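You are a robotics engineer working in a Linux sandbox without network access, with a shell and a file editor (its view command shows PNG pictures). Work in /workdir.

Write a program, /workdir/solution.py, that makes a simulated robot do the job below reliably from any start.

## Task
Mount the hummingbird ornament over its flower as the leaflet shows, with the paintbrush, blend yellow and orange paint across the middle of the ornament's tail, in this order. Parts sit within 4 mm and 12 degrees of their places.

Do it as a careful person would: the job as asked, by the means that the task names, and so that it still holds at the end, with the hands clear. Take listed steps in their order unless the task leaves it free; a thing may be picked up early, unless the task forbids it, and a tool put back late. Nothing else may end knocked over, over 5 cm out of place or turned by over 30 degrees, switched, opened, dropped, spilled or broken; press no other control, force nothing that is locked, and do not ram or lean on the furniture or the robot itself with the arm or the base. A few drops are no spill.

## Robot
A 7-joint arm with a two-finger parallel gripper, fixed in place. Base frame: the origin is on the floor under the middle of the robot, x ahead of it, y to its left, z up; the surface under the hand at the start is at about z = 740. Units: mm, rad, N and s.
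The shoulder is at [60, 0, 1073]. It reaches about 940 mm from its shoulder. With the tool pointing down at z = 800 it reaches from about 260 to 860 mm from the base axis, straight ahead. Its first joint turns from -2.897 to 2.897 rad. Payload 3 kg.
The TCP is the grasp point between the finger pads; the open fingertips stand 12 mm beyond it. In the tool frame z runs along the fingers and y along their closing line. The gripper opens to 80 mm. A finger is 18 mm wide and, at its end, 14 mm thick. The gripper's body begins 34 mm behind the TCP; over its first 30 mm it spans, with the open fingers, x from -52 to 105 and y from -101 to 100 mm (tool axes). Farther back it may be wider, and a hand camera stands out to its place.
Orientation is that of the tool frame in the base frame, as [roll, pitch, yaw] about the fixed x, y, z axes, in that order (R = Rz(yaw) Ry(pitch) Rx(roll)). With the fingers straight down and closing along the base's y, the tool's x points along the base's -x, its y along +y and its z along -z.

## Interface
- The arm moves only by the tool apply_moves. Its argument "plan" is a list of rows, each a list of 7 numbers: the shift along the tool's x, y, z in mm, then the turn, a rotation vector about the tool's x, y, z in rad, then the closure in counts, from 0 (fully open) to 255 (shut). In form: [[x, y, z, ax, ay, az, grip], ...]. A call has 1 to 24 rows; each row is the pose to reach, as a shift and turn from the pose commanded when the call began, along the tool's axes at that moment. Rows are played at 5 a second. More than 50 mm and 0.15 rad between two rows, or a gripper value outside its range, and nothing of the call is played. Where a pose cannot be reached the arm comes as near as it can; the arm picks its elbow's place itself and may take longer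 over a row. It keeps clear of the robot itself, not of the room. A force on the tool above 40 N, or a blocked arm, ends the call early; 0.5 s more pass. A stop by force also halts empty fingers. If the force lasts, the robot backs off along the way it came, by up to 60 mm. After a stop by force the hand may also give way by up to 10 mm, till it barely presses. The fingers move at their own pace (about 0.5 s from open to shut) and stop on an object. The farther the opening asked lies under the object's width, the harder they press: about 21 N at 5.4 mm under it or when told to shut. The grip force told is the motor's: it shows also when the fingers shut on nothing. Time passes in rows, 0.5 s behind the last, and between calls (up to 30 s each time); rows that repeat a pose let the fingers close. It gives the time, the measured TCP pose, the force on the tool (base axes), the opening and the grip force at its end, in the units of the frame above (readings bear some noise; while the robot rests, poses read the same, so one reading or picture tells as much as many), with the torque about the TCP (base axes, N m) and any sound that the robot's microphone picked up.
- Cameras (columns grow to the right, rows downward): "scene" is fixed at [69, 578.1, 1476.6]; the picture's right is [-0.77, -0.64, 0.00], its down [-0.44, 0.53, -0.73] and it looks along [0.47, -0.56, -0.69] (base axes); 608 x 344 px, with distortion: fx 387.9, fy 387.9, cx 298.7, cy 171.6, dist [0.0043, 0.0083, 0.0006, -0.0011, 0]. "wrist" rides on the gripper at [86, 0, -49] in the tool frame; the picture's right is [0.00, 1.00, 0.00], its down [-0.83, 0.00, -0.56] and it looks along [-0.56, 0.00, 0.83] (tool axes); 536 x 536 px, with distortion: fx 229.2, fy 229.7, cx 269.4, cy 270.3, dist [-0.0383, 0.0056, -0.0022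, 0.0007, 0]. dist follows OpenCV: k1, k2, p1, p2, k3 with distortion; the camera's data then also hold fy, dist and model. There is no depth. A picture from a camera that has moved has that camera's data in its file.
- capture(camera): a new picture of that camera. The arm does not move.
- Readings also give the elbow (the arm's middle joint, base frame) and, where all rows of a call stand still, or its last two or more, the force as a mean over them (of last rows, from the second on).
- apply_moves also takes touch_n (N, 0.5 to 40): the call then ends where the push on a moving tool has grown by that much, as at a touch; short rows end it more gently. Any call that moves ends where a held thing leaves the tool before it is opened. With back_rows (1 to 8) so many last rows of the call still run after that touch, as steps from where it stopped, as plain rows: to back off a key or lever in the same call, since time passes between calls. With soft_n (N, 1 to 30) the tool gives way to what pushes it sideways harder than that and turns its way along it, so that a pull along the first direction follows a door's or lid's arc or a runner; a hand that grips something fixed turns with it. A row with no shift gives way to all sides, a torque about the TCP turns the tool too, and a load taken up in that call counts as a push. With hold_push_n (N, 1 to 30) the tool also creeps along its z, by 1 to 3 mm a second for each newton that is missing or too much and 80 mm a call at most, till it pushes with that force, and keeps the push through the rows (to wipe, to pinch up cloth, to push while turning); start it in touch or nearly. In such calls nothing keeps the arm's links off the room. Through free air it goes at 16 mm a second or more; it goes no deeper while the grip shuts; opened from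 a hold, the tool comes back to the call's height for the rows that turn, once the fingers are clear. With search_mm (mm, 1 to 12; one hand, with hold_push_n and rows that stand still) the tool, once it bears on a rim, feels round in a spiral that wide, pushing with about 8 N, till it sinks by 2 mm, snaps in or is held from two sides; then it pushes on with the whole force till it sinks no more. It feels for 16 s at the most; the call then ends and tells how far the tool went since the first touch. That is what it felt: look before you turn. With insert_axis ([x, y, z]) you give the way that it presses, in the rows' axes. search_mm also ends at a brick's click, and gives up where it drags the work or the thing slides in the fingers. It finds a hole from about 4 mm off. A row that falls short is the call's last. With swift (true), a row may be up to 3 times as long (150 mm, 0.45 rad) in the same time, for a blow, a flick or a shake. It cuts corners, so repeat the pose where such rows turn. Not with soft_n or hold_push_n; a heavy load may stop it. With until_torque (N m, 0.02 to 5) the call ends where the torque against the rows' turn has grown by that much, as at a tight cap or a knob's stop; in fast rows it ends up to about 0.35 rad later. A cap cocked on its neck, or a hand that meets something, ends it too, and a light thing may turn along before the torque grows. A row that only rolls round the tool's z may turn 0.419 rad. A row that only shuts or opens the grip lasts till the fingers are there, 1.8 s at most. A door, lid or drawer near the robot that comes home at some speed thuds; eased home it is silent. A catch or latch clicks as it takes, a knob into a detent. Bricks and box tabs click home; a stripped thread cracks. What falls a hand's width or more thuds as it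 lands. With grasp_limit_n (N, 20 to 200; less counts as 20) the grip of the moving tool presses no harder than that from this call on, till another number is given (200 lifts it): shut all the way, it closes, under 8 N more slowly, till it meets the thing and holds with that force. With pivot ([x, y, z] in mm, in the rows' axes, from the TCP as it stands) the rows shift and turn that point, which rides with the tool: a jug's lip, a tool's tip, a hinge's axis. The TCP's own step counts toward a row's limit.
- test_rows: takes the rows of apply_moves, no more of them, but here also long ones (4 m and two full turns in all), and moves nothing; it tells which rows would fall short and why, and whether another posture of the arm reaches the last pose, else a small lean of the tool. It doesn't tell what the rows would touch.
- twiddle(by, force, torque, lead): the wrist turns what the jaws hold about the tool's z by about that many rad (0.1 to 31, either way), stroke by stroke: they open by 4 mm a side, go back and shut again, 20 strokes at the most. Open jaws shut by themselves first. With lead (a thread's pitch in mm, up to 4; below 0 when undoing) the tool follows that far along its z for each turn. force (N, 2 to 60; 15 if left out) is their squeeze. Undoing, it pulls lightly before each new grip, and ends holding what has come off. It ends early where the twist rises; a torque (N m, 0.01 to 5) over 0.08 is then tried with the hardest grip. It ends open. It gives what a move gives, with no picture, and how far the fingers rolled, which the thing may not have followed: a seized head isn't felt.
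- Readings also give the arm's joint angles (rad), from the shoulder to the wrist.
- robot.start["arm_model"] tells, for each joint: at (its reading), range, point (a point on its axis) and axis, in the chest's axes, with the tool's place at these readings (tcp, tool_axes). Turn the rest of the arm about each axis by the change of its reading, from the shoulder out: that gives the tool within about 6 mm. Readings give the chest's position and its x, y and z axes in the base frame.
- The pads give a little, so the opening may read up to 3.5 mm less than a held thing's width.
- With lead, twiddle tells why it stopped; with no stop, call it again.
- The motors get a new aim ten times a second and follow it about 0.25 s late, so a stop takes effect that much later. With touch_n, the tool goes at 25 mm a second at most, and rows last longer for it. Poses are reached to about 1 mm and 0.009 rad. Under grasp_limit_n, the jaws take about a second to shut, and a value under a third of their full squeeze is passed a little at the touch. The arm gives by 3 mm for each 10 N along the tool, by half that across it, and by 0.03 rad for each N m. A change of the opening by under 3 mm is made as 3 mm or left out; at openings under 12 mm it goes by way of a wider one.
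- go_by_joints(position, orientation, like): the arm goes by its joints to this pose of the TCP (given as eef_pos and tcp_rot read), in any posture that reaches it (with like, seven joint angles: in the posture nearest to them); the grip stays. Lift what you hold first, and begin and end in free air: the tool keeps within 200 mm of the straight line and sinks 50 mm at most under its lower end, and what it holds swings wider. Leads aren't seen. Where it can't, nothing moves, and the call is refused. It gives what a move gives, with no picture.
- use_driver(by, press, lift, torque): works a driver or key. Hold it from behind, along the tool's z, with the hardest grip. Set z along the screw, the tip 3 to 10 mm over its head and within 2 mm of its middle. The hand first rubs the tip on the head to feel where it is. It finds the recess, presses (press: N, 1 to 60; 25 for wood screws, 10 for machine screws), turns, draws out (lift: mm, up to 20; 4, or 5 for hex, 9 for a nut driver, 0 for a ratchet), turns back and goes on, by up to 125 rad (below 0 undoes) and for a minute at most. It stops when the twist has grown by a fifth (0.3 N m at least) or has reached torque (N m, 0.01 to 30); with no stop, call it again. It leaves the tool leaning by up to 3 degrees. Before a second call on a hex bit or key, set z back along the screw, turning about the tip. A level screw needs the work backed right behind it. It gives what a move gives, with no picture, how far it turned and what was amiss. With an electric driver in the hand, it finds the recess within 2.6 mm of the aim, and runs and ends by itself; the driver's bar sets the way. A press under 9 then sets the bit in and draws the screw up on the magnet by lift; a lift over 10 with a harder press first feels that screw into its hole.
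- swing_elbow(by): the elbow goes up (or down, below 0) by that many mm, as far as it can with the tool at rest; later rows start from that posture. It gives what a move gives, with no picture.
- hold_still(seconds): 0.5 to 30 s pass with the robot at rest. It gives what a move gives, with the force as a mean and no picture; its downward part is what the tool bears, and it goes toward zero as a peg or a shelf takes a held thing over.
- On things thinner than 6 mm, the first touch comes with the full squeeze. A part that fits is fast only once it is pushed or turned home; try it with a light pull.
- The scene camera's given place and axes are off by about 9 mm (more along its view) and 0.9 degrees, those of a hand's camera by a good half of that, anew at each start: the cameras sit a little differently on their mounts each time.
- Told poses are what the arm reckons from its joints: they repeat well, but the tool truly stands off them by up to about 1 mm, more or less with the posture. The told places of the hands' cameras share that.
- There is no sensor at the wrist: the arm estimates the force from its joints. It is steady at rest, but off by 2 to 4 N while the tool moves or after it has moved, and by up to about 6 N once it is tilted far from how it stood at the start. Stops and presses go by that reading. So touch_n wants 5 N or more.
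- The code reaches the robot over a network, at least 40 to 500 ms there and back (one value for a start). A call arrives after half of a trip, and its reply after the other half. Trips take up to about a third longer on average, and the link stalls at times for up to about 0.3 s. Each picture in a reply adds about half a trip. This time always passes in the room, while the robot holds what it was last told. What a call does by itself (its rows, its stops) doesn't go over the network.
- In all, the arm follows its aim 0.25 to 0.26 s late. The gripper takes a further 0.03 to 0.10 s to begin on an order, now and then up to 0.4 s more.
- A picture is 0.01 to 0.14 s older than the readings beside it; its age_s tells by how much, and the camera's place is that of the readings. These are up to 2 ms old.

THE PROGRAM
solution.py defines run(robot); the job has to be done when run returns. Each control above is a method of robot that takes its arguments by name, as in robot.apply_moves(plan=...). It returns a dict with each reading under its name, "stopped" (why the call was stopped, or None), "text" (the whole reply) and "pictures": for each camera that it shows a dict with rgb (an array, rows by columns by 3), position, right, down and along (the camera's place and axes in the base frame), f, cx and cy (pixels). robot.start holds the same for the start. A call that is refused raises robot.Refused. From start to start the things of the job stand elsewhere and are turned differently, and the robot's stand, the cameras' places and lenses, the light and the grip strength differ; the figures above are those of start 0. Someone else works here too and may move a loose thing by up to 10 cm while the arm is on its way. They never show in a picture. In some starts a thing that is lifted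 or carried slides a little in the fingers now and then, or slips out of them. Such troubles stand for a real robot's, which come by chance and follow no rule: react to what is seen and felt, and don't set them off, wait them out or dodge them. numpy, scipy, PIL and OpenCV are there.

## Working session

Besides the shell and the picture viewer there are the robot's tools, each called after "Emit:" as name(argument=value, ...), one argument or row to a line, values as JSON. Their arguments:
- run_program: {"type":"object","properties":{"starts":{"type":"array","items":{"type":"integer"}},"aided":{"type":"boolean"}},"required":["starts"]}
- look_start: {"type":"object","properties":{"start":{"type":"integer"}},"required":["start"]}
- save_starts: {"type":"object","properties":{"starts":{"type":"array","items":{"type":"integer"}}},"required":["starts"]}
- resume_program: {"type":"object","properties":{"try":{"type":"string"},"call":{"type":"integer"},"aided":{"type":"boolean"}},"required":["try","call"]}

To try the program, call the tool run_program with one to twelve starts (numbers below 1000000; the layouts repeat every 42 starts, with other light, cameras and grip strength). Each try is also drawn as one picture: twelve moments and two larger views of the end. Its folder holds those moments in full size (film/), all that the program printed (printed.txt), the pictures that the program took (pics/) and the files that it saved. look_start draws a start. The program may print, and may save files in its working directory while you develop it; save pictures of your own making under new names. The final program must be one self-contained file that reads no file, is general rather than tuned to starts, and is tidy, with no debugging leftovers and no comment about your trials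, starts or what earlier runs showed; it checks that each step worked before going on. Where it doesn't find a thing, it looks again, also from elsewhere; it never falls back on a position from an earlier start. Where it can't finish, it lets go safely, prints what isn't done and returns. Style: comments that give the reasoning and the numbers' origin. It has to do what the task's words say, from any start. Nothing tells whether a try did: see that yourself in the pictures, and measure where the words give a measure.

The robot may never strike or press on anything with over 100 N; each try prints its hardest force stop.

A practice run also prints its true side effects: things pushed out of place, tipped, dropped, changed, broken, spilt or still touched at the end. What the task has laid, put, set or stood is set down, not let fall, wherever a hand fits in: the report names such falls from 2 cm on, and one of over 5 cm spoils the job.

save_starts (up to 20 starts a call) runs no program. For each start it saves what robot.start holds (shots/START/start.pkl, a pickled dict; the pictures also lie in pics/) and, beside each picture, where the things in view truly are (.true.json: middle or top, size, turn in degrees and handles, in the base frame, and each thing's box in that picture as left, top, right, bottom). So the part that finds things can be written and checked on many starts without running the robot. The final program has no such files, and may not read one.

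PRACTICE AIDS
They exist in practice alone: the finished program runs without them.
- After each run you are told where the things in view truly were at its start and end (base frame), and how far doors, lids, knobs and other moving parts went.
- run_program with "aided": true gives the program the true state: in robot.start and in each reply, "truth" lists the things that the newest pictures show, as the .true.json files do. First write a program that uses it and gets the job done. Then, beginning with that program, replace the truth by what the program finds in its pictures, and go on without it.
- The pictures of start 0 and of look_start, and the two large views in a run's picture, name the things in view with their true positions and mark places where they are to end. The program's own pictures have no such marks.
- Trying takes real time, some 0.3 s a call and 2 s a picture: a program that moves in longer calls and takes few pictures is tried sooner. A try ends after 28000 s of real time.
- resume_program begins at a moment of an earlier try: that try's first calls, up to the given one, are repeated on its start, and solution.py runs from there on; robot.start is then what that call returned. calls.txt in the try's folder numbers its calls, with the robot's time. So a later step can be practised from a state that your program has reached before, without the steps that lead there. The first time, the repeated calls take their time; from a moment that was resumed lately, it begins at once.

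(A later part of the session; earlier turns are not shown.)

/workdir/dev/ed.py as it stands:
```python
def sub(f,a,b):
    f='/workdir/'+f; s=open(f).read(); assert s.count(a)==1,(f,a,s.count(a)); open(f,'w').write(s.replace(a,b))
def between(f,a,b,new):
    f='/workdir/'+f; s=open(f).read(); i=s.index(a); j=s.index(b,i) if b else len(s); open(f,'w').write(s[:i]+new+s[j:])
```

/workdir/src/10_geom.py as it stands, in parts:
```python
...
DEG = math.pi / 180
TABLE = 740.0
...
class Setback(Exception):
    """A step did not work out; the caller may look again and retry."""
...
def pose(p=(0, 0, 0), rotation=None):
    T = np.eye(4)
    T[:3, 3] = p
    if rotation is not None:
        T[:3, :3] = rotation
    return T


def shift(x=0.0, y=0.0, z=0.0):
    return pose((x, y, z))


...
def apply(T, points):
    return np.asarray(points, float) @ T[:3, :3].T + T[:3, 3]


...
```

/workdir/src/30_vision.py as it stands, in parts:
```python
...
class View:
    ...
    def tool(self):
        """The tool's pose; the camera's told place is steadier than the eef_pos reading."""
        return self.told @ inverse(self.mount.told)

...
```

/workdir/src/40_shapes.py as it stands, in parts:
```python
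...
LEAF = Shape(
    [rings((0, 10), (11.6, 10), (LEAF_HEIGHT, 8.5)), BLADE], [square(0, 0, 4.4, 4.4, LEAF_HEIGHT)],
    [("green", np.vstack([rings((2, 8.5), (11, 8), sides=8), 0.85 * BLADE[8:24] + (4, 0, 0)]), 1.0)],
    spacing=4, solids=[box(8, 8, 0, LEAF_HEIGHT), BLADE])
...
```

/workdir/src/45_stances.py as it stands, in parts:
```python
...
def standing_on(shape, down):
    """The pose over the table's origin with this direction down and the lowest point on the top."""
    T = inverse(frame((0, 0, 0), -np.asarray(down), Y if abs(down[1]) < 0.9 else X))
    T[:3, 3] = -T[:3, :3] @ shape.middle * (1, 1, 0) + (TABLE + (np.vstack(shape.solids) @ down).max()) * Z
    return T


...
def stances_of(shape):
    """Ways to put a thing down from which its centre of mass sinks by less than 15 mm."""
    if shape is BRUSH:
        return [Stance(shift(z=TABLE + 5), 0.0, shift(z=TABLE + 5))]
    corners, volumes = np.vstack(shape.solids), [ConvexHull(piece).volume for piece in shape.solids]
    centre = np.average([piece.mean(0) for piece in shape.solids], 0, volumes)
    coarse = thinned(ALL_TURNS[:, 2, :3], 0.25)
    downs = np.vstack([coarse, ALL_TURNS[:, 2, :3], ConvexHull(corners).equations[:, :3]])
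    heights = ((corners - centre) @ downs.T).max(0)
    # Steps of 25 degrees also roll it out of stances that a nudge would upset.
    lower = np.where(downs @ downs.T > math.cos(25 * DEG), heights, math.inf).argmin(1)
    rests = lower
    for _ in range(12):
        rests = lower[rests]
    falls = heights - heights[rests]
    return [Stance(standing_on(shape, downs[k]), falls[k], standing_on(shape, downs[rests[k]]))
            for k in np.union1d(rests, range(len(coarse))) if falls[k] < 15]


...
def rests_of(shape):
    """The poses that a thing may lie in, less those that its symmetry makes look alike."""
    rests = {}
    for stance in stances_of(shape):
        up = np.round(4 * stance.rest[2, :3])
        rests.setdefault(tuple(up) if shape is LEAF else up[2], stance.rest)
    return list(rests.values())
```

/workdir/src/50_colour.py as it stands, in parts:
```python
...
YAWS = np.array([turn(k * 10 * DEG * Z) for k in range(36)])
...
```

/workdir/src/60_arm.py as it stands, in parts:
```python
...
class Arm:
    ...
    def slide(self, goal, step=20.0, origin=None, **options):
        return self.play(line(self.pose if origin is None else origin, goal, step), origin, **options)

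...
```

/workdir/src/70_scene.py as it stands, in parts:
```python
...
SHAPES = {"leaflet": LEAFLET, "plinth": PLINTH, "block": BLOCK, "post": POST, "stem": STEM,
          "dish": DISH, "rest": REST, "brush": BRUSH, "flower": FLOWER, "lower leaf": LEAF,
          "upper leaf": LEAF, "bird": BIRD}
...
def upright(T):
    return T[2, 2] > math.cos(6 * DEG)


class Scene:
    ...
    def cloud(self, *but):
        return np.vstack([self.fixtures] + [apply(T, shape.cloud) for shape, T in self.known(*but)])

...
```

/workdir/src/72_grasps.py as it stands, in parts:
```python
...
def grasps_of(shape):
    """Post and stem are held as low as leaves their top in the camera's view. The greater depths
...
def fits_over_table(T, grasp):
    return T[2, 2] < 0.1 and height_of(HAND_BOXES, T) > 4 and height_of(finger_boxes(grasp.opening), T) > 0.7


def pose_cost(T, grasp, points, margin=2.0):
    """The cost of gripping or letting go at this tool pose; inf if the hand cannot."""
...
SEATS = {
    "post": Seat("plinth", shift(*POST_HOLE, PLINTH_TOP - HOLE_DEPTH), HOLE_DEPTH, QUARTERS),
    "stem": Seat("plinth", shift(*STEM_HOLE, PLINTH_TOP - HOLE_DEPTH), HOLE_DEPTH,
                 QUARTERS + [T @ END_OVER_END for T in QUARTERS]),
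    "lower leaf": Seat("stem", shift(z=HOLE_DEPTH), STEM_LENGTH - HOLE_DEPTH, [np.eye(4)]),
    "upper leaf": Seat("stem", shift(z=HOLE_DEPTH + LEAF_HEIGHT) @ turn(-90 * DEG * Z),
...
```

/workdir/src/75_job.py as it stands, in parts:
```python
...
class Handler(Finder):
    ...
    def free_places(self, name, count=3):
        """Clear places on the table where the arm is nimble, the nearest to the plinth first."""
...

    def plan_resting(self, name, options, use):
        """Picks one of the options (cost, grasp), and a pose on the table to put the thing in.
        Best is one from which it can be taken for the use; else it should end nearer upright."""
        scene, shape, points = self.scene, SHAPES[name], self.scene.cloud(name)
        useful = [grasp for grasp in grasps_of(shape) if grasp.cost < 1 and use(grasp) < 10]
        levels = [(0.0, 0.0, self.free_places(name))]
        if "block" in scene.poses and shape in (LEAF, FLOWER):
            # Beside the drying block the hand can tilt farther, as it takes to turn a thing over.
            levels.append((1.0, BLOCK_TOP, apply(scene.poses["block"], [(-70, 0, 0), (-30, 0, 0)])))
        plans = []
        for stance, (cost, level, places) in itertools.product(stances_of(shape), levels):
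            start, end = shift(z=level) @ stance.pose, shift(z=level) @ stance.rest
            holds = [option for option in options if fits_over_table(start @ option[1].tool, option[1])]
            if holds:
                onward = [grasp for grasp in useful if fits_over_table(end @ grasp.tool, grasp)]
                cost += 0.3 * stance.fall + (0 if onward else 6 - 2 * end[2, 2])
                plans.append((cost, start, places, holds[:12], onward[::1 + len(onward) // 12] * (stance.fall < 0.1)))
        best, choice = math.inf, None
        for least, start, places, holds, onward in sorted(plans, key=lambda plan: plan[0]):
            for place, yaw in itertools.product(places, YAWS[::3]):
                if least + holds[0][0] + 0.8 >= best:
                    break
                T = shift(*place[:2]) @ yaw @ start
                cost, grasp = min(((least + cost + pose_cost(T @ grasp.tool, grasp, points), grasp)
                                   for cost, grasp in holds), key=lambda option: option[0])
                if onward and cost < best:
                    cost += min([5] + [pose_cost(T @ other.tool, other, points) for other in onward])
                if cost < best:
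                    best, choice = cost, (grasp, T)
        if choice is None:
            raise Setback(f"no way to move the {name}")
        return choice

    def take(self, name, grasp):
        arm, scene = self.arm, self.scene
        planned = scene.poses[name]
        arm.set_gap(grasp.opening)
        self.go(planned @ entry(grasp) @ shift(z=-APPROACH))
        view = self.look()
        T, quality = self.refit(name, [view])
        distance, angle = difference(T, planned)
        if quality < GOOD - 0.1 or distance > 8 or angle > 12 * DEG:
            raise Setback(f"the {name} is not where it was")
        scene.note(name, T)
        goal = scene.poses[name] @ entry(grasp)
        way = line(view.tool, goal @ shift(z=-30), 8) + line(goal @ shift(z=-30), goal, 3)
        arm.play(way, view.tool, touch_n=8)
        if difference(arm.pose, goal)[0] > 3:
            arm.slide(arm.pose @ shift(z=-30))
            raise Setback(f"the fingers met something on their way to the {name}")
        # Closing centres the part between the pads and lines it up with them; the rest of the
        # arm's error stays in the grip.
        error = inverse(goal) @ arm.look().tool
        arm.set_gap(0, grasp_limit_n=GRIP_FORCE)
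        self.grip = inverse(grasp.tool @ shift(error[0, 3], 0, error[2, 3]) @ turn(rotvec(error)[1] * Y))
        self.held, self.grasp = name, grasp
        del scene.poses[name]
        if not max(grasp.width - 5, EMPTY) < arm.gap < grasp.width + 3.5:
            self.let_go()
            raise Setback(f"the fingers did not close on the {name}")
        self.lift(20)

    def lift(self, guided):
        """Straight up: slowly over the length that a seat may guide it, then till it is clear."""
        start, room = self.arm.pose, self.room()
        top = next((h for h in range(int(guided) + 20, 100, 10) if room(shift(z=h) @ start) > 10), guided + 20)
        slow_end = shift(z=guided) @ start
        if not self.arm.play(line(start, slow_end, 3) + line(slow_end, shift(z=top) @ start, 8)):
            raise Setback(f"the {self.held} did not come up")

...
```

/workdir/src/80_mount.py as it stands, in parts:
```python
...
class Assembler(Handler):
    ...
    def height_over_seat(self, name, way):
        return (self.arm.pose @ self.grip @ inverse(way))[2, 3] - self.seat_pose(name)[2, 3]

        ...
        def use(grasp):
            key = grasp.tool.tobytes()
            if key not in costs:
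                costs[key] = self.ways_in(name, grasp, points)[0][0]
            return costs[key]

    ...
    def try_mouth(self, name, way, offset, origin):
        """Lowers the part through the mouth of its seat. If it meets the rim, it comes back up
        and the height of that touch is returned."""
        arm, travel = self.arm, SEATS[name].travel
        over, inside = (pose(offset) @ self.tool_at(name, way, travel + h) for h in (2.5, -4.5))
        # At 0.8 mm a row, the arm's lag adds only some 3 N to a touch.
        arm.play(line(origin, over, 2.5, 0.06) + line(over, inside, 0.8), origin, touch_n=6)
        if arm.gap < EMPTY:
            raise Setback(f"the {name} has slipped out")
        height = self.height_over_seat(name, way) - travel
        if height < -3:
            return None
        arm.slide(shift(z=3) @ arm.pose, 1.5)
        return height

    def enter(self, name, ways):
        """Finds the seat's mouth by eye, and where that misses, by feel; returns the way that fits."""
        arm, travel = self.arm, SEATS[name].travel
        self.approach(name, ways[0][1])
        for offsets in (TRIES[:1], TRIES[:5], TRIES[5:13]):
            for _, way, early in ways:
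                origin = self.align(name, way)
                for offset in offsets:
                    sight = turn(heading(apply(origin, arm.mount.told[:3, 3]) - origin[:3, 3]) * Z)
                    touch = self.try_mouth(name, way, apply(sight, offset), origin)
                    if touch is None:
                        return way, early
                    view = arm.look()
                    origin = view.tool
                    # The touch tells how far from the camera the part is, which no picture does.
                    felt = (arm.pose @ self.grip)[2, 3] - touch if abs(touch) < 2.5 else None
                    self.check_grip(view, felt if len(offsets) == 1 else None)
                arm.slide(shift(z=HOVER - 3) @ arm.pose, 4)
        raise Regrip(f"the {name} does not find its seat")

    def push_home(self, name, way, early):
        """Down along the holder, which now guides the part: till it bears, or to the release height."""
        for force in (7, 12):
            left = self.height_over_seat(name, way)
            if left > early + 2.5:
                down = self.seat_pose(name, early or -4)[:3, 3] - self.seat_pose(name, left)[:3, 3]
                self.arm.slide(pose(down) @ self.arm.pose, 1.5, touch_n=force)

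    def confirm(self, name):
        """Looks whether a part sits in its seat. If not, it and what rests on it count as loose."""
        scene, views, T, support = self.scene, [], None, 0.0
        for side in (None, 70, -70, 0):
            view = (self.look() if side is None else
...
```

```bash
cd /workdir && python3 - <<'E'
exec(open('dev/ed.py').read())
sub('src/75_job.py','''                onward = [grasp for grasp in useful if fits_over_table(end @ grasp.tool, grasp)]
                cost += 0.3 * stance.fall + (0 if onward else 6 - 2 * end[2, 2])
                plans.append((cost, start, places, holds[:12], onward[::1 + len(onward) // 12] * (stance.fall < 0.1)))
''','''                onward = [grasp for grasp in useful if fits_over_table(end @ grasp.tool, grasp)]
                cost += 0.3 * stance.fall + (0 if onward else 6 - 2 * end[2, 2])
                foreseen = onward[::1 + len(onward) // 12] if stance.fall < 0.1 else []
                plans.append((cost, start, places, holds[:12], foreseen))
''')
E
cat dev/ed.py dev/p4.py dev/trace.py build.sh; ./build.sh; (time python3 dev/p4.py 015_start31 14 "flower" 4; time python3 dev/p4.py 015_start31 14 "lower leaf" 6) 2>&1 | tail -60
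```

```text
def sub(f,a,b):
    f='/workdir/'+f; s=open(f).read(); assert s.count(a)==1,(f,a,s.count(a)); open(f,'w').write(s.replace(a,b))
def between(f,a,b,new):
    f='/workdir/'+f; s=open(f).read(); i=s.index(a); j=s.index(b,i) if b else len(s); open(f,'w').write(s[:i]+new+s[j:])
# chains of regrasps for parts that lie in any rest: p4.py RUN PICTURE names trials
__name__='x'
exec(open('/workdir/dev/v3.py').read())
L=pickle.load(open('runs/'+sys.argv[1]+'/log.pkl','rb')); l=L[int(sys.argv[2])]
rng=np.random.default_rng(1)
def fresh(name):
    j=Assembler.__new__(Assembler); s=j.scene=Scene((0,0,2000)); s.fixtures=l['fixtures']; s.table=ConvexHull(l['table']); s.poses=dict(l['poses']); j.held=None
    s.mounted=[]
    for n in SEATS:
        if n==name: break
        s.poses[n]=j.seat_pose(n); s.mounted.append(n)
    s.poses.pop(name,None); return j
for name in sys.argv[3].split(','):
    sh=SHAPES[name]
    for R in rests_of(sh):
        out=[]
        for trial in range(int(sys.argv[4])):
            j=fresh(name); s=j.scene
            while True:
                p=s.poses['plinth'][:3,3]+np.r_[rng.uniform(-200,200,2),0]
                T=shift(*p[:2])@turn(rng.uniform(0,7)*Z)@R
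                if KDTree(s.cloud()).query(apply(T,sh.cloud))[0].min()>10 and s.on_table(p[None],50)[0] and 330<np.linalg.norm(p[:2])<800: break
            s.poses[name]=T; use=j.mounting_use(name); chain=''; t=time.time()
            for k in range(5):
                options=j.grasp_options(name); best=10
                for cost,g in options:
                    if g.cost<MOVING_ONLY and cost<best: best=min(best,cost+use(g))
                if best<10: chain+=f'ok{best:.1f}'; break
                if not options: chain+='NOGRASP'; break
                try: g,T=j.plan_resting(name,options,use)
                except Setback: chain+='NOPLAN'; break
                st=min(stances_of(sh),key=lambda st:np.abs(st.pose[2,:3]-T[2,:3]).sum())
                s.poses[name]=shift(*T[:2,3],T[2,3]-st.pose[2,3])@turn(rng.uniform(0,7)*Z)@st.rest if st.fall>0.5 else T
                chain+=f'{angle_between(T[:3,2],Z)/DEG:.0f}>{angle_between(st.rest[:3,2],Z)/DEG:.0f}{"b"*int(T[2,3]-st.pose[2,3]>5)} '
            else: chain+='LOOP'
            out.append(chain+f'({time.time()-t:.0f}s)')
        print(name,R[2,:3].round(1),' | '.join(out),flush=True)

import pickle,time
LOG=[]; TAG=['survey']; T0=time.time()
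np.set_printoptions(precision=2,suppress=True,linewidth=170)
TN={'leaflet':'leaflet','plinth':'slate plinth','block':'drying block','post':'oak post','stem':'flower stem','dish':'paint dish','rest':'brush rest','brush':'paintbrush','flower':'clay flower','lower leaf':'clay leaf','upper leaf':'clay leaf','bird':'hummingbird ornament'}
JOB=[None]
def f6(T): return f"{T[:3,3].round(2).tolist()} {(rotvec(T)/DEG).round(1).tolist()}"
class Spy:
    def __init__(s,r): s.r=r; s.n=0; s.start=r.start; s.Refused=r.Refused
    def __getattr__(s,k):
        f=getattr(s.r,k)
        def g(**kw):
            s.n+=1; r=f(**kw)
            if k=='capture':
                j=JOB[0]
                if kw['camera']=='wrist' and j: LOG.append(dict(tag=TAG[0],n=s.n,pic=r['pictures']['wrist'],last={k:x for k,x in j.arm.reading.items() if k not in('pictures','truth')},truth=r.get('truth'),poses=dict(j.scene.poses),held=j.held,grip=j.grip,error=j.arm.mount.error.copy(),told=j.arm.mount.told.copy(),mounted=list(j.scene.mounted),table=None if j.scene.table is None else j.scene.table.points[j.scene.table.vertices],fixtures=j.scene.fixtures,colour=j.arm.mount.table_colour,extra={k:(tuple(x) if k=='grasp' and x else x) for k,x in vars(j).items() if k in('grasp','home')}))
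            else:
                o={a:b for a,b in kw.items() if a not in('plan','position','orientation','like','insert_axis')}
                if 'grasp_limit_n' in o or 'hold_push_n' in o or (r['stopped'] and ('as much as was asked' not in r['stopped'] or TAG[0][:6]!='insert')) or 'out of reach' in r['text']:
                    print(f"    #{s.n} {k if k!='apply_moves' else len(kw['plan'])} {o} -> z{r['eef_pos'][2]:.1f} gap{r['finger_gap']} F{r['contact_force']} {str(r['stopped'])[:70] if r['stopped'] else ''}"+(' OUT OF REACH' if 'out of reach' in r['text'] else '')+(' | '+r['text'].split('\n')[0][:260] if 'search_mm' in kw else ''))
            return r
        return g
def wrapm(cls,name,before=None,after=None):
    f=getattr(cls,name)
    def g(self,*a,**k):
        x=before(self,*a,**k) if before else None
        r=f(self,*a,**k)
        if after: after(self,r,x,*a,**k)
        return r
    setattr(cls,name,g)
def terr(name,T):
    ts=[t for t in (LOG[-1]['truth'] or []) if t['name']==TN[name]]
    if not ts: return ''
    c=apply(T,SHAPES[name].middle); t=min(ts,key=lambda t:np.linalg.norm(c-t['centre']))
    return f"truth d{(c-t['centre']).round(1).tolist()} yaw{t['yaw']} tilt{t['tilt']} z{t['foot_top_z']}"
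def tag(t): TAG[0]=t
wrapm(Finder,'__init__',after=lambda s,r,x,rob: JOB.__setitem__(0,s))
wrapm(Finder,'overview',before=lambda s: (tag('survey'),print('  overview p',len(LOG))),after=lambda s,r,x: tag('plinth'))
wrapm(Finder,'get_bearings',after=lambda s,r,x: print('bearings',len(LOG),'cam',f6(s.arm.mount.error),'missing',[n for n in SHAPES if n not in s.scene.poses]))
wrapm(Finder,'find',before=lambda s,n,*a: tag('find '+n),after=lambda s,r,x,n,*a: print(f'found {n} p{len(LOG)-1}',s.scene.middle(n).round(0).tolist(),f'tilt {angle_between(s.scene.poses[n][:3,2],Z)/DEG:.0f}',terr(n,s.scene.poses[n])))
wrapm(Handler,'take',before=lambda s,n,g: (tag('take '+n),print(f'  take {n} #{s.arm.robot.n} at',g.tool[:3,3].round(1).tolist(),'z',g.tool[:3,2].round(2).tolist(),'y',g.tool[:3,1].round(2).tolist())))
wrapm(Handler,'put_down',before=lambda s,T: (tag('put '+s.held),print(f'  PUT DOWN {s.held} #{s.arm.robot.n}',f6(T))))
Q=[0]
wrapm(HeldPart,'fit',after=lambda s,r,x,*a: Q.__setitem__(0,r[1]))
def gl(s,x,v,*a):
    d=s.grip@inverse(x); print(f'    grip p{len(LOG)-1} q{Q[0]:.2f}',d[[0,2],3].round(1).tolist(),round(rotvec(d)[1]/DEG,1),terr(s.held,v.tool@s.grip),'felt' if a and a[0] else '')
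wrapm(Handler,'check_grip',before=lambda s,*a: s.grip,after=lambda s,r,x,*a: gl(s,x,*a))
wrapm(Assembler,'enter',before=lambda s,n,w: (tag('insert '+n),print(f'  insert {n} #{s.arm.robot.n}',[(round(c,1),e) for c,_,e in w])))
wrapm(Assembler,'sight_plinth',before=lambda s,v: s.scene.poses['plinth'],after=lambda s,r,x,v: (not r or difference(x,s.scene.poses['plinth'])[0]>1.5) and print('    PLINTH',r,f6(inverse(x)@s.scene.poses['plinth'])))
wrapm(Assembler,'sight',after=lambda s,r,x,n,*a: n!='plinth' and print(f'    sight {n} p{len(LOG)-1} {r[1]:.2f}',f6(inverse(s.seat_pose(n))@r[0]),terr(n,r[0]) if TAG[0][:4]=='conf' else ''))
wrapm(Assembler,'try_mouth',after=lambda s,r,x,n,w,o,*a: print(f'    try #{s.arm.robot.n}',o[:2].round(1).tolist(),'IN' if r is None else f'rim {r:.1f}'))
wrapm(Assembler,'push_home',after=lambda s,r,x,n,w,e: print(f'    home at {s.height_over_seat(n,w):.1f} F{s.arm.force[2]}'))
wrapm(Assembler,'confirm',before=lambda s,n: tag('confirm '+n))
wrapm(Scene,'watch',before=lambda s,*a: dict(s.poses),after=lambda s,r,x,*a: [print('    WATCH moved',n,round(difference(x[n],s.poses[n])[0])) for n in x if x[n] is not s.poses[n]])
_run=run
def run(robot):
    try: _run(Spy(robot))
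    finally:
        pickle.dump(LOG,open('log.pkl','wb')); print('pictures',len(LOG),'real',round(time.time()-T0),'robot',JOB[0].arm.reading['time_s'])
#!/bin/sh
# build.sh [final]
cd /workdir
if [ "$1" = final ]; then cat src/[1-9]*.py > solution.py; else cat src/[1-9]*.py dev/trace.py $1 > solution.py; fi
python3 -c "import ast;ast.parse(open('solution.py').read())"
flower [0.9 0.4 0.3] ok0.9(4s) | ok0.8(1s) | ok0.4(2s) | ok0.6(2s)
flower [ 0.  0. -1.] 96>71 ok0.6(40s) | 95>71 ok1.3(40s) | 95>71 ok0.6(35s) | 96>71 ok0.4(36s)
flower [-0.  0.  1.] ok0.0(2s) | ok0.0(2s) | ok0.0(2s) | ok0.0(2s)

real	2m48.263s
user	2m46.543s
sys	0m0.299s
lower leaf [1. 0. 0.] 22>0 ok0.9(3s) | 90>90 22>0 ok1.2(3s) | 31>0 ok1.3(2s) | 31>0 ok0.9(2s) | 22>0 ok1.0(2s) | 62>0b 0>0 ok0.9(3s)
lower leaf [ 0.2  1.  -0. ] 68>0 ok1.0(3s) | 68>0 ok0.9(3s) | 68>0 ok1.3(3s) | 68>0 ok0.9(3s) | 68>0 ok1.0(3s) | 68>0 ok1.2(3s)
lower leaf [-0.2 -0.  -1. ] NOGRASP(0s) | 167>167 167>167 167>167 167>167 167>167 LOOP(7s) | 167>167 167>167 167>167 167>167 167>167 LOOP(7s) | 167>167 167>167 167>167 167>167 167>167 LOOP(7s) | 167>167 167>167 167>167 167>167 167>167 LOOP(7s) | 167>167 167>167 167>167 167>167 167>167 LOOP(7s)
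lower leaf [ 0.2 -1.  -0. ] 66>0 ok1.1(2s) | 65>0 ok0.9(3s) | 66>0 ok0.9(3s) | 65>0 ok0.9(2s) | 65>0 ok0.9(2s) | 65>0 ok1.2(3s)
lower leaf [-0. -0.  1.] ok0.9(1s) | ok0.8(1s) | ok0.7(1s) | ok1.6(1s) | ok1.0(1s) | ok0.8(1s)

real	1m26.837s
user	1m26.560s
sys	0m0.233s
```

```bash
cd /workdir && cat > dev/p5.py <<'E'
__name__='x'
exec(open('/workdir/dev/v3.py').read())
R=[r for r in rests_of(LEAF) if r[2,2]<-0.9][0]
opts=[g for g in grasps_of(LEAF) if fits_over_table(R@g.tool,g)]
print(len(opts))
for g in opts[:60]: print((R@g.tool)[:3,2].round(2),g.tool[:3,1].round(1),g.tool[:3,3].round(1),round(g.cost,2))
for lv in (0,18):
  for st in stances_of(LEAF):
    n=sum(fits_over_table(shift(z=lv)@st.pose@g.tool,g) for g in opts)
    if n and st.rest[2,2]>-0.9: print(lv,st.pose[2,:3].round(2),st.rest[2,:3].round(2),round(st.fall,1),n)
E
python3 dev/p5.py 2>&1 | tail -80
```

```text
69
[ 0.39  0.   -0.92] [0. 1. 0.] [ 1.6  0.  -1.4] 0.7
[ 0.39  0.   -0.92] [0. 1. 0.] [ 2.1  0.  -3.8] 1.07
[ 0.23  0.   -0.97] [0. 1. 0.] [ 0.   0.  -1.5] 0.7
[ 0.23  0.   -0.97] [0. 1. 0.] [ 0.  0. -4.] 1.07
[ 0.05  0.   -1.  ] [0. 1. 0.] [-1.3  0.   0.6] 0.4
[ 0.05  0.   -1.  ] [0. 1. 0.] [-1.6  0.  -1.4] 0.7
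[ 0.05  0.   -1.  ] [0. 1. 0.] [-2.1  0.  -3.8] 1.07
[-0.12  0.   -0.99] [0. 1. 0.] [-2.6  0.   1. ] 0.4
[-0.12  0.   -0.99] [0. 1. 0.] [-3.2  0.  -0.9] 0.7
[-0.12  0.   -0.99] [0. 1. 0.] [-4.1  0.  -3.3] 1.07
[-0.29  0.   -0.96] [0. 1. 0.] [-4.8  0.  -0.2] 0.7
[-0.29  0.   -0.96] [0. 1. 0.] [-6.   0.  -2.4] 1.07
[-0.45  0.   -0.89] [0. 1. 0.] [-7.7  0.  -1.2] 1.07
[-0.6  0.  -0.8] [0. 1. 0.] [-9.2  0.   0.3] 1.07
[-0.45  0.   -0.89] [ 0. -1.  0.] [-7.7  0.  -1.2] 1.07
[-0.29  0.   -0.96] [ 0. -1.  0.] [-4.7  0.  -0.2] 0.7
[-0.29  0.   -0.96] [ 0. -1.  0.] [-6.   0.  -2.4] 1.07
[-0.12  0.   -0.99] [ 0. -1.  0.] [-2.6  0.   1. ] 0.4
[-0.12  0.   -0.99] [ 0. -1.  0.] [-3.2  0.  -0.9] 0.7
[-0.12  0.   -0.99] [ 0. -1.  0.] [-4.1  0.  -3.3] 1.07
[ 0.05  0.   -1.  ] [ 0. -1.  0.] [-1.3  0.   0.6] 0.4
[ 0.05  0.   -1.  ] [ 0. -1.  0.] [-1.6  0.  -1.4] 0.7
[ 0.05  0.   -1.  ] [ 0. -1.  0.] [-2.1  0.  -3.8] 1.07
[ 0.23  0.   -0.97] [ 0. -1.  0.] [-0.   0.  -1.5] 0.7
[ 0.23  0.   -0.97] [ 0. -1.  0.] [-0.  0. -4.] 1.07
[ 0.39  0.   -0.92] [ 0. -1.  0.] [ 1.6  0.  -1.4] 0.7
[ 0.39  0.   -0.92] [ 0. -1.  0.] [ 2.1  0.  -3.8] 1.07
[ 0.54  0.   -0.84] [ 0. -1.  0.] [ 4.1  0.  -3.3] 1.07
[ 0.39  0.   -0.92] [0. 1. 0.] [ 1.2  0.  -1.9] 3.0
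[ 0.39  0.   -0.92] [0. 1. 0.] [ 1.7  0.  -4.8] 3.12
[ 0.39  0.   -0.92] [0. 1. 0.] [ 2.3  0.  -7.8] 3.24
[ 0.23  0.   -0.97] [0. 1. 0.] [ 0.  0. -2.] 3.0
[ 0.23  0.   -0.97] [0. 1. 0.] [ 0.  0. -5.] 3.12
[ 0.23  0.   -0.97] [0. 1. 0.] [ 0.  0. -8.] 3.24
[ 0.05  0.   -1.  ] [0. 1. 0.] [-1.2  0.  -1.9] 3.0
[ 0.05  0.   -1.  ] [0. 1. 0.] [-1.7  0.  -4.8] 3.12
[ 0.05  0.   -1.  ] [0. 1. 0.] [-2.3  0.  -7.8] 3.24
[-0.12  0.   -0.99] [0. 1. 0.] [-2.4  0.  -1.6] 3.0
[-0.12  0.   -0.99] [0. 1. 0.] [-3.4  0.  -4.4] 3.12
[-0.12  0.   -0.99] [0. 1. 0.] [-4.4  0.  -7.2] 3.24
[-0.29  0.   -0.96] [0. 1. 0.] [-3.5  0.  -1.1] 3.0
[-0.29  0.   -0.96] [0. 1. 0.] [-5.   0.  -3.7] 3.12
[-0.29  0.   -0.96] [0. 1. 0.] [-6.5  0.  -6.3] 3.24
[-0.45  0.   -0.89] [0. 1. 0.] [-4.5  0.  -0.4] 3.0
[-0.45  0.   -0.89] [0. 1. 0.] [-6.4  0.  -2.7] 3.12
[-0.45  0.   -0.89] [0. 1. 0.] [-8.4  0.  -5. ] 3.24
[-0.6  0.  -0.8] [0. 1. 0.] [-7.7  0.  -1.4] 3.12
[-0.6  0.  -0.8] [0. 1. 0.] [-10.    0.   -3.4] 3.24
[-0.73  0.   -0.68] [0. 1. 0.] [-11.3   0.   -1.5] 3.24
[-0.45  0.   -0.89] [ 0. -1.  0.] [-4.5  0.  -0.4] 3.0
[-0.45  0.   -0.89] [ 0. -1.  0.] [-6.4  0.  -2.7] 3.12
[-0.45  0.   -0.89] [ 0. -1.  0.] [-8.4  0.  -5. ] 3.24
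[-0.29  0.   -0.96] [ 0. -1.  0.] [-3.5  0.  -1.1] 3.0
[-0.29  0.   -0.96] [ 0. -1.  0.] [-5.   0.  -3.7] 3.12
[-0.29  0.   -0.96] [ 0. -1.  0.] [-6.5  0.  -6.3] 3.24
[-0.12  0.   -0.99] [ 0. -1.  0.] [-2.4  0.  -1.6] 3.0
[-0.12  0.   -0.99] [ 0. -1.  0.] [-3.4  0.  -4.4] 3.12
[-0.12  0.   -0.99] [ 0. -1.  0.] [-4.4  0.  -7.2] 3.24
[ 0.05  0.   -1.  ] [ 0. -1.  0.] [-1.2  0.  -1.9] 3.0
[ 0.05  0.   -1.  ] [ 0. -1.  0.] [-1.7  0.  -4.8] 3.12
18 [ 0.9  -0.28 -0.32] [1. 0. 0.] 3.2 1
18 [ 0.88 -0.21 -0.42] [1. 0. 0.] 3.1 5
```

```bash
cd /workdir && python3 - <<'E'
exec(open('dev/ed.py').read())
sub('src/75_job.py','(0 if onward else 6 - 2 * end[2, 2])','(0 if onward else 16 - 10 * end[2, 2])')
E
./build.sh; sed -i 's/    for R in rests_of(sh):/    for R in [R for R in rests_of(sh) if len(sys.argv)<6 or R[2,2]<-0.9]:/' dev/p4.py; time python3 dev/p4.py 015_start31 14 "lower leaf" 8 x 2>&1 | tail
```

```text
lower leaf [-0.2 -0.  -1. ] 167>167 167>167 167>167 167>167 167>167 LOOP(7s) | 167>167 167>167 167>167 167>167 167>167 LOOP(7s) | 167>167 167>167 167>167 167>167 167>167 LOOP(5s) | 167>167 167>167 167>167 167>167 167>167 LOOP(5s) | 167>167 167>167 167>167 167>167 167>167 LOOP(5s) | 167>167 167>167 167>167 167>167 167>167 LOOP(5s) | 167>167 167>167 167>167 167>167 167>167 LOOP(5s) | 167>167 167>167 167>167 167>167 167>167 LOOP(5s)
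real	0m47.025s
user	0m47.058s
sys	0m0.217s
```

```bash
cd /workdir && cat > dev/p5.py <<'E'
__name__='x'
exec(open('/workdir/dev/v3.py').read())
R=[r for r in rests_of(LEAF) if r[2,2]<-0.9][0]
opts=[g for g in grasps_of(LEAF) if fits_over_table(R@g.tool,g)]
print('rest',R.round(2))
S=np.vstack(LEAF.solids)
cen=np.average([p.mean(0) for p in LEAF.solids],0,[ConvexHull(p).volume for p in LEAF.solids]); print(cen)
for a in range(-180,180,10):
    down=np.array([math.sin(a*DEG),0,-math.cos(a*DEG)])
    T=standing_on(LEAF,down)
    out=[]
    for lv in (0,5,10,18):
        out.append(sum(fits_over_table(shift(z=lv)@T@g.tool,g) for g in opts))
    print(a,round(apply(T,cen)[2]-TABLE,1),out)
E
python3 dev/p5.py 2>&1 | tail -80
```

```text
rest [[ -0.97   0.     0.23  18.02]
 [  0.     1.    -0.     0.  ]
 [ -0.23  -0.    -0.97 754.47]
 [  0.     0.     0.     1.  ]]
[11.04  0.    4.33]
-180 8.7 [np.int64(43), np.int64(61), np.int64(64), np.int64(65)]
-170 11.8 [np.int64(39), np.int64(53), np.int64(56), np.int64(58)]
-160 14.7 [np.int64(33), np.int64(43), np.int64(46), np.int64(50)]
-150 17.0 [np.int64(24), np.int64(33), np.int64(35), np.int64(41)]
-140 18.9 [np.int64(16), np.int64(22), np.int64(24), np.int64(30)]
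-130 20.2 [np.int64(8), np.int64(13), np.int64(13), np.int64(20)]
-120 20.8 [np.int64(0), np.int64(5), np.int64(5), np.int64(11)]
-110 20.9 [np.int64(0), np.int64(0), np.int64(0), np.int64(5)]
-100 20.3 [np.int64(0), np.int64(0), np.int64(0), np.int64(0)]
-90 19.0 [np.int64(0), np.int64(0), np.int64(0), np.int64(0)]
-80 19.5 [np.int64(0), np.int64(0), np.int64(0), np.int64(0)]
-70 19.4 [np.int64(0), np.int64(0), np.int64(0), np.int64(0)]
-60 18.7 [np.int64(0), np.int64(0), np.int64(0), np.int64(0)]
-50 17.4 [np.int64(0), np.int64(0), np.int64(0), np.int64(0)]
-40 15.6 [np.int64(0), np.int64(0), np.int64(0), np.int64(0)]
-30 13.3 [np.int64(0), np.int64(0), np.int64(0), np.int64(0)]
-20 10.6 [np.int64(0), np.int64(0), np.int64(0), np.int64(0)]
-10 7.6 [np.int64(0), np.int64(0), np.int64(0), np.int64(0)]
0 4.3 [np.int64(0), np.int64(0), np.int64(0), np.int64(0)]
10 11.0 [np.int64(0), np.int64(0), np.int64(0), np.int64(0)]
20 17.4 [np.int64(0), np.int64(0), np.int64(0), np.int64(0)]
30 23.2 [np.int64(0), np.int64(0), np.int64(0), np.int64(0)]
40 28.4 [np.int64(0), np.int64(0), np.int64(0), np.int64(0)]
50 32.6 [np.int64(0), np.int64(0), np.int64(0), np.int64(4)]
60 35.9 [np.int64(0), np.int64(4), np.int64(6), np.int64(9)]
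70 38.1 [np.int64(10), np.int64(10), np.int64(16), np.int64(16)]
80 39.1 [np.int64(18), np.int64(19), np.int64(25), np.int64(27)]
90 39.0 [np.int64(27), np.int64(29), np.int64(34), np.int64(36)]
100 38.2 [np.int64(35), np.int64(39), np.int64(44), np.int64(44)]
110 36.3 [np.int64(39), np.int64(47), np.int64(50), np.int64(53)]
120 33.2 [np.int64(50), np.int64(51), np.int64(58), np.int64(59)]
130 29.2 [np.int64(57), np.int64(59), np.int64(59), np.int64(64)]
140 24.3 [np.int64(61), np.int64(64), np.int64(64), np.int64(65)]
150 18.6 [np.int64(64), np.int64(65), np.int64(68), np.int64(69)]
160 12.4 [np.int64(69), np.int64(69), np.int64(69), np.int64(69)]
170 8.0 [np.int64(61), np.int64(69), np.int64(69), np.int64(69)]
```

```bash
cd /workdir && python3 - <<'E'
exec(open('dev/ed.py').read())
between('src/75_job.py','    def plan_resting','    def take(','''    def plan_resting(self, name, options, use):
        """Picks one of the options (cost, grasp), and a pose on the table to put the thing in.
        Best is one from which it can be taken for the use; else it should end nearer upright."""
        shape, points, places = SHAPES[name], self.scene.cloud(name), self.free_places(name)
        useful = [grasp for grasp in grasps_of(shape) if grasp.cost < 1 and use(grasp) < 10]
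        plans = []
        for stance in stances_of(shape):
            holds = list(itertools.islice((option for option in options
                                           if fits_over_table(stance.pose @ option[1].tool, option[1])), 12))
            if holds:
                onward = [grasp for grasp in useful if fits_over_table(stance.rest @ grasp.tool, grasp)]
                cost = 0.3 * stance.fall + (0 if onward else 16 - 10 * stance.rest[2, 2])
                foreseen = onward[::1 + len(onward) // 12] if stance.fall < 0.1 else []
                plans.append((cost, stance.pose, holds, foreseen))
        best, choice = math.inf, None
        for least, start, holds, onward in sorted(plans, key=lambda plan: plan[0]):
            for place, yaw in itertools.product(places, YAWS[::3]):
                if least + holds[0][0] + 0.8 >= best:
                    break
                T = shift(*place[:2]) @ yaw @ start
                cost, grasp = min(((least + cost + pose_cost(T @ grasp.tool, grasp, points), grasp)
                                   for cost, grasp in holds), key=lambda option: option[0])
                if onward and cost < best:
                    cost += min([5] + [pose_cost(T @ other.tool, other, points) for other in onward])
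                if cost < best:
                    best, choice = cost, (grasp, T)
        if choice is None:
            raise Setback(f"no way to move the {name}")
        return choice

''')
sub('src/45_stances.py','''    """Ways to put a thing down from which its centre of mass sinks by less than 15 mm."""''','''    """Ways to put a thing down from which its centre of mass sinks by less than 15 mm. A leaf on
    its back only comes right by tipping over its point, which takes 35 mm."""''')
sub('src/45_stances.py','if falls[k] < 15]','if falls[k] < (35 if shape is LEAF else 15)]')
E
./build.sh; time python3 dev/p4.py 015_start31 14 "lower leaf" 5 2>&1 | tail
```

```text
lower leaf [-0. -0.  1.] ok0.9(1s) | ok0.7(1s) | ok0.9(0s) | ok0.9(1s) | ok0.9(1s)
lower leaf [1. 0. 0.] 22>0 ok0.9(2s) | 65>0 ok1.1(2s) | 22>0 ok0.9(2s) | 31>0 ok1.2(2s) | 65>0 ok0.9(2s)
lower leaf [ 0.2  1.  -0. ] 68>0 ok1.3(2s) | 68>0 ok0.9(2s) | 68>0 ok1.0(2s) | 68>0 ok1.2(2s) | 68>0 ok0.9(2s)
lower leaf [-0.2 -0.  -1. ] 167>167 68>0 ok0.9(3s) | 76>0 ok0.9(5s) | 68>0 ok1.0(3s) | 68>0 ok0.9(3s) | 76>0 ok0.9(6s)
lower leaf [ 0.2 -1.  -0. ] 65>0 ok1.0(2s) | NOGRASP(0s) | 65>0 ok0.9(2s) | 65>0 ok0.9(2s) | 65>0 ok1.3(2s)
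real	0m49.190s
user	0m49.393s
sys	0m0.128s
```

```bash
cd /workdir && python3 - <<'E'
exec(open('dev/ed.py').read())
sub('src/80_mount.py','for h in (2.5, -4.5))','for h in (3, -8))')
sub('src/80_mount.py','''        if height < -3:
            return None
        arm.slide(shift(z=3) @ arm.pose, 1.5)
''','''        if height < -6.5:       # more than a picture misjudges the height by
            return None
        arm.slide(shift(z=3 - min(height, 0)) @ arm.pose, 1.5)
''')
sub('src/80_mount.py','if abs(touch) < 2.5 else None','if abs(touch) < 4.5 else None')
sub('src/80_mount.py','''                self.arm.slide(pose(down) @ self.arm.pose, 1.5, touch_n=force)
''','''                self.arm.slide(pose(down) @ self.arm.pose, 1.5, touch_n=force)
        engaged = SEATS[name].travel - self.height_over_seat(name, way)
        if engaged < min(9.0, 0.65 * SEATS[name].travel):
            self.lift(engaged + 5)      # let go here, it might topple
            raise Setback(f"the {name} does not go down into its seat")
''')
E
cat dev/res.py dev/x1.py; ls runs; cat runs/014_start0/printed.txt | tail -30; tail -5 runs/014_start0/calls.txt
```

```text
# res.py RUN CALL -> dev/state.py: what the program knew at the last picture before that call
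__name__='x'
exec(open('/workdir/dev/v3.py').read())
import base64,zlib
V=load2(sys.argv[1]); call=int(sys.argv[2])
later=[v for v in V if v.l['n']>call]; l=(later[0] if later else V[-1]).l
if 'table' in V[-1].l: table,fix=V[-1].l['table'],V[-1].l['fixtures']
else:
    S=Scene((69,578,1476)); S.table=table_outline(Evidence(V[:13])); S.poses=dict(l['poses']); S.add_wall(); table,fix=S.table.points[S.table.vertices],S.fixtures
st=dict(poses={k:T.tolist() for k,T in l['poses'].items()},mounted=l['mounted'],held=l['held'],grip=None if l['grip'] is None else l['grip'].tolist(),error=l['error'].tolist(),told=l['told'].tolist(),table=table.tolist(),fixtures=fix.round().tolist(),colour=V[0].mount.table_colour.tolist(),extra=l.get('extra'))
print('state of call',l['n'],'held',l['held'],'mounted',l['mounted'])
open('dev/state.py','w').write(f'''
import base64,zlib
STATE=pickle.loads(zlib.decompress(base64.b64decode({base64.b64encode(zlib.compress(pickle.dumps(st)))!r})))
def restored(cls,robot):
    S=STATE; robot.start=dict(robot.start); robot.start['pictures']={{'wrist':robot.r.capture(camera='wrist')['pictures']['wrist'],'scene':{{'position':(69,578,1476)}}}}
    job=cls(robot); s,m=job.scene,job.arm.mount
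    s.poses={{k:np.array(T) for k,T in S['poses'].items()}}; s.mounted=S['mounted']; s.table=ConvexHull(S['table']); s.fixtures=np.array(S['fixtures'])
    m.error,m.told,m.calibrated,m.table_colour=np.array(S['error']),np.array(S['told']),True,np.array(S['colour'])
    job.arm.closure=255 if S['held'] else int(round(255*(1-min(80,job.arm.gap)/80)))
    if S['held']: job.held,job.grip=S['held'],np.array(S['grip'])
    if S['extra']:
        for k,x in S['extra'].items(): setattr(job,k,Grasp(*x) if k=='grasp' and x else x)
    return job
''')

def brush_pose(job, tip, azimuth, pitch):
    """tool pose with the brush's tip at a point, pointing pitch below level towards azimuth"""
    B = shift(*tip) @ turn(azimuth * Z) @ turn(pitch * Y) @ shift(*-BRUSH_TIP)
    return B @ inverse(job.grip)
def best_az(job, tips, pitch, but):
    pts=job.scene.cloud(*but); out=[]
    for a in range(0,360,15):
        Ts=[brush_pose(job,t,a*DEG,pitch) for t in tips]
        c=min(clearance(T,10,pts) for T in Ts)
        if c>8: out.append((max(strain(posture(T)[0]) for T in Ts)+0.1*np.abs(posture(Ts[0])[0]-job.arm.joints).max(),a))
    print('azimuths',[(round(c,2),a) for c,a in out]); return min(out)[1]*DEG
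def tr(name):
    return [(t['centre'],t['yaw'],t['tilt'],t['foot_top_z']) for t in LOG[-1]['truth'] if t['name']==TN[name]]
def _run(robot):
    job=restored(Assembler,robot); s=job.scene; arm=job.arm
    s.poses['bird']=shift(z=-4)@s.poses['bird']; tag('bird')
    tail=apply(s.poses['bird'],(-25,0,36))
    vs=[job.look_at(tail,120,t,a) for t,a in [(10,0),(40,90)]]
    T,q=settle(Evidence(vs,s.known('bird')),BIRD,s.poses['bird'],FREE,vs); print('bird',q,f6(inverse(s.poses['plinth'])@T),tr('bird')); s.poses['bird']=T
    s.poses['brush']=shift(609,-210,753.5)@turn(-146*DEG*Z)
    job.find('brush'); job.find('dish'); home=s.poses['brush']; print('brush',f6(home))
    g,_=job.choose_grasp('brush',lambda g:(0.3*(1-g.tool[0,2]),None)); print(g)
    job.take('brush',g)
    pitch=50*DEG
    for colour in ('yellow',):
        tag('dip '+colour); p=apply(s.poses['dish'],(*PAINTS[colour],0))
        az=best_az(job,[p+4*Z],pitch,['dish']); job.go(brush_pose(job,p+40*Z,az,pitch))
        for h in (20,10,7,5.5,4,2.5,20):
            arm.slide(brush_pose(job,p+h*Z,az,pitch),2); v=job.look(); print('h',h,len(LOG)-1,arm.force,tr('brush'),arm.reading['text'][-150:].replace('\n','|') if h==2.5 else '')
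        job.check_grip(v)
    tag('paint'); tail=apply(s.poses['bird'],(-25,0,36.3))
    az=best_az(job,[tail],pitch,['bird']); job.go(brush_pose(job,tail+40*Z,az,pitch)); job.check_grip(job.look())
    for h in (8,5,3,1.5,0,-1.5):
        arm.slide(brush_pose(job,tail+h*Z,az,pitch),2); v=job.look(); print('h',h,len(LOG)-1,arm.force,tr('brush'),tr('bird'))
        arm.slide(brush_pose(job,tail+25*Z,az,pitch),5); v=job.look()
    job.check_grip(v)
002_start1
005_start4
006_start0
007_start4
008_start17
008_start20
008_start21
009_start13
009_start24
009_start3
010_start13
011_start0
012_start0
013_start0
014_start0
014_start5
015_start17
015_start2
015_start24
015_start31
  take flower #258 at [0.0, 0.0, 27.0] z [0.07, -0.16, -0.98] y [0.92, 0.38, 0.0]
    #265 1 {'grasp_limit_n': 25.0} -> z766.9 gap41.4 F[-1.2, 0.9, -0.7] 
  insert flower #266 [(0.0, 0), (0.0, 0)]
    grip p86 q0.72 [-0.2, 0.3] -0.2 truth d[-0.7, 1.2, 0.0] yaw-8.0 tilt5 z[830.0, 865.0] 
    sight stem p86 0.92 [0.43, -0.13, 0.0] [0.4, 1.3, -0.0] 
    grip p87 q0.74 [-0.2, 0.2] -0.2 truth d[-0.9, 1.9, 0.5] yaw-8.0 tilt4 z[821.0, 855.0] 
    sight stem p87 0.92 [0.32, -0.19, 0.0] [0.6, 1.1, 0.2] 
    try #272 [0.0, 0.0] IN
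    home at -1.5 F1.7
    sight flower p88 0.87 [-0.32, 0.25, -1.55] [-0.1, 0.3, -6.2] truth d[-0.1, 0.6, 0.3] yaw-8.0 tilt0 z[800.0, 830.0]
found bird p90 [387.0, 14.0, 757.0] tilt 51 truth d[-1.2, 0.9, -1.2] yaw173.0 tilt51 z[685.0, 830.0]
  take bird #280 at [4.0, -23.0, 48.5] z [0.77, 0.48, -0.42] y [-0.0, -0.66, -0.75]
    #286 1 {'grasp_limit_n': 25.0} -> z783.5 gap3.4 F[-0.3, 1.8, -0.2] 
  insert bird #287 [(0.8, 0)]
    grip p93 q0.91 [0.2, -1.1] -1.0 truth d[-0.4, 0.6, -0.0] yaw-92.0 tilt1 z[856.0, 925.0] 
    sight post p93 0.86 [0.11, -0.02, 0.0] [0.1, 0.0, 0.5] 
    grip p94 q0.93 [0.3, -0.0] -0.2 truth d[0.4, 0.5, -0.1] yaw-92.0 tilt1 z[845.0, 913.0] 
    sight post p94 0.74 [0.05, 0.03, 0.0] [-0.0, 0.2, 0.8] 
    try #293 [0.0, 0.0] rim -0.4
    grip p95 q0.91 [-0.2, 0.7] -0.5 truth d[0.5, 0.6, -1.0] yaw-92.0 tilt2 z[835.0, 904.0] felt
    grip p96 q0.93 [-0.1, -0.1] 0.4 truth d[0.3, 0.3, -0.8] yaw-92.0 tilt1 z[844.0, 914.0] 
    sight post p96 0.77 [0.02, 0.07, 0.0] [-0.1, 0.2, 1.4] 
    grip p97 q0.91 [0.4, -0.1] -0.1 truth d[0.1, 0.2, -0.8] yaw-92.0 tilt1 z[846.0, 913.0] 
    sight post p97 0.80 [0.1, 0.06, 0.0] [-0.1, -0.0, 0.2] 
    try #300 [0.0, 0.0] rim -0.3
    grip p98 q0.91 [-0.4, -0.1] 0.5 truth d[0.3, 0.9, -0.1] yaw-93.0 tilt0 z[836.0, 904.0] 
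    try #302 [0.8, 0.1] IN
    home at -2.1 F0.5
    sight bird p99 0.88 [-0.22, -0.07, -1.56] [-0.9, 0.6, -0.3] truth d[-0.0, 0.2, 0.1] yaw-92.0 tilt0 z[816.0, 882.0]
pictures 101 real 1110 robot 643.7
304 635.2 s apply_moves
305 637.9 s apply_moves
306 638.1 s capture
307 643.7 s apply_moves
308 643.9 s capture
```

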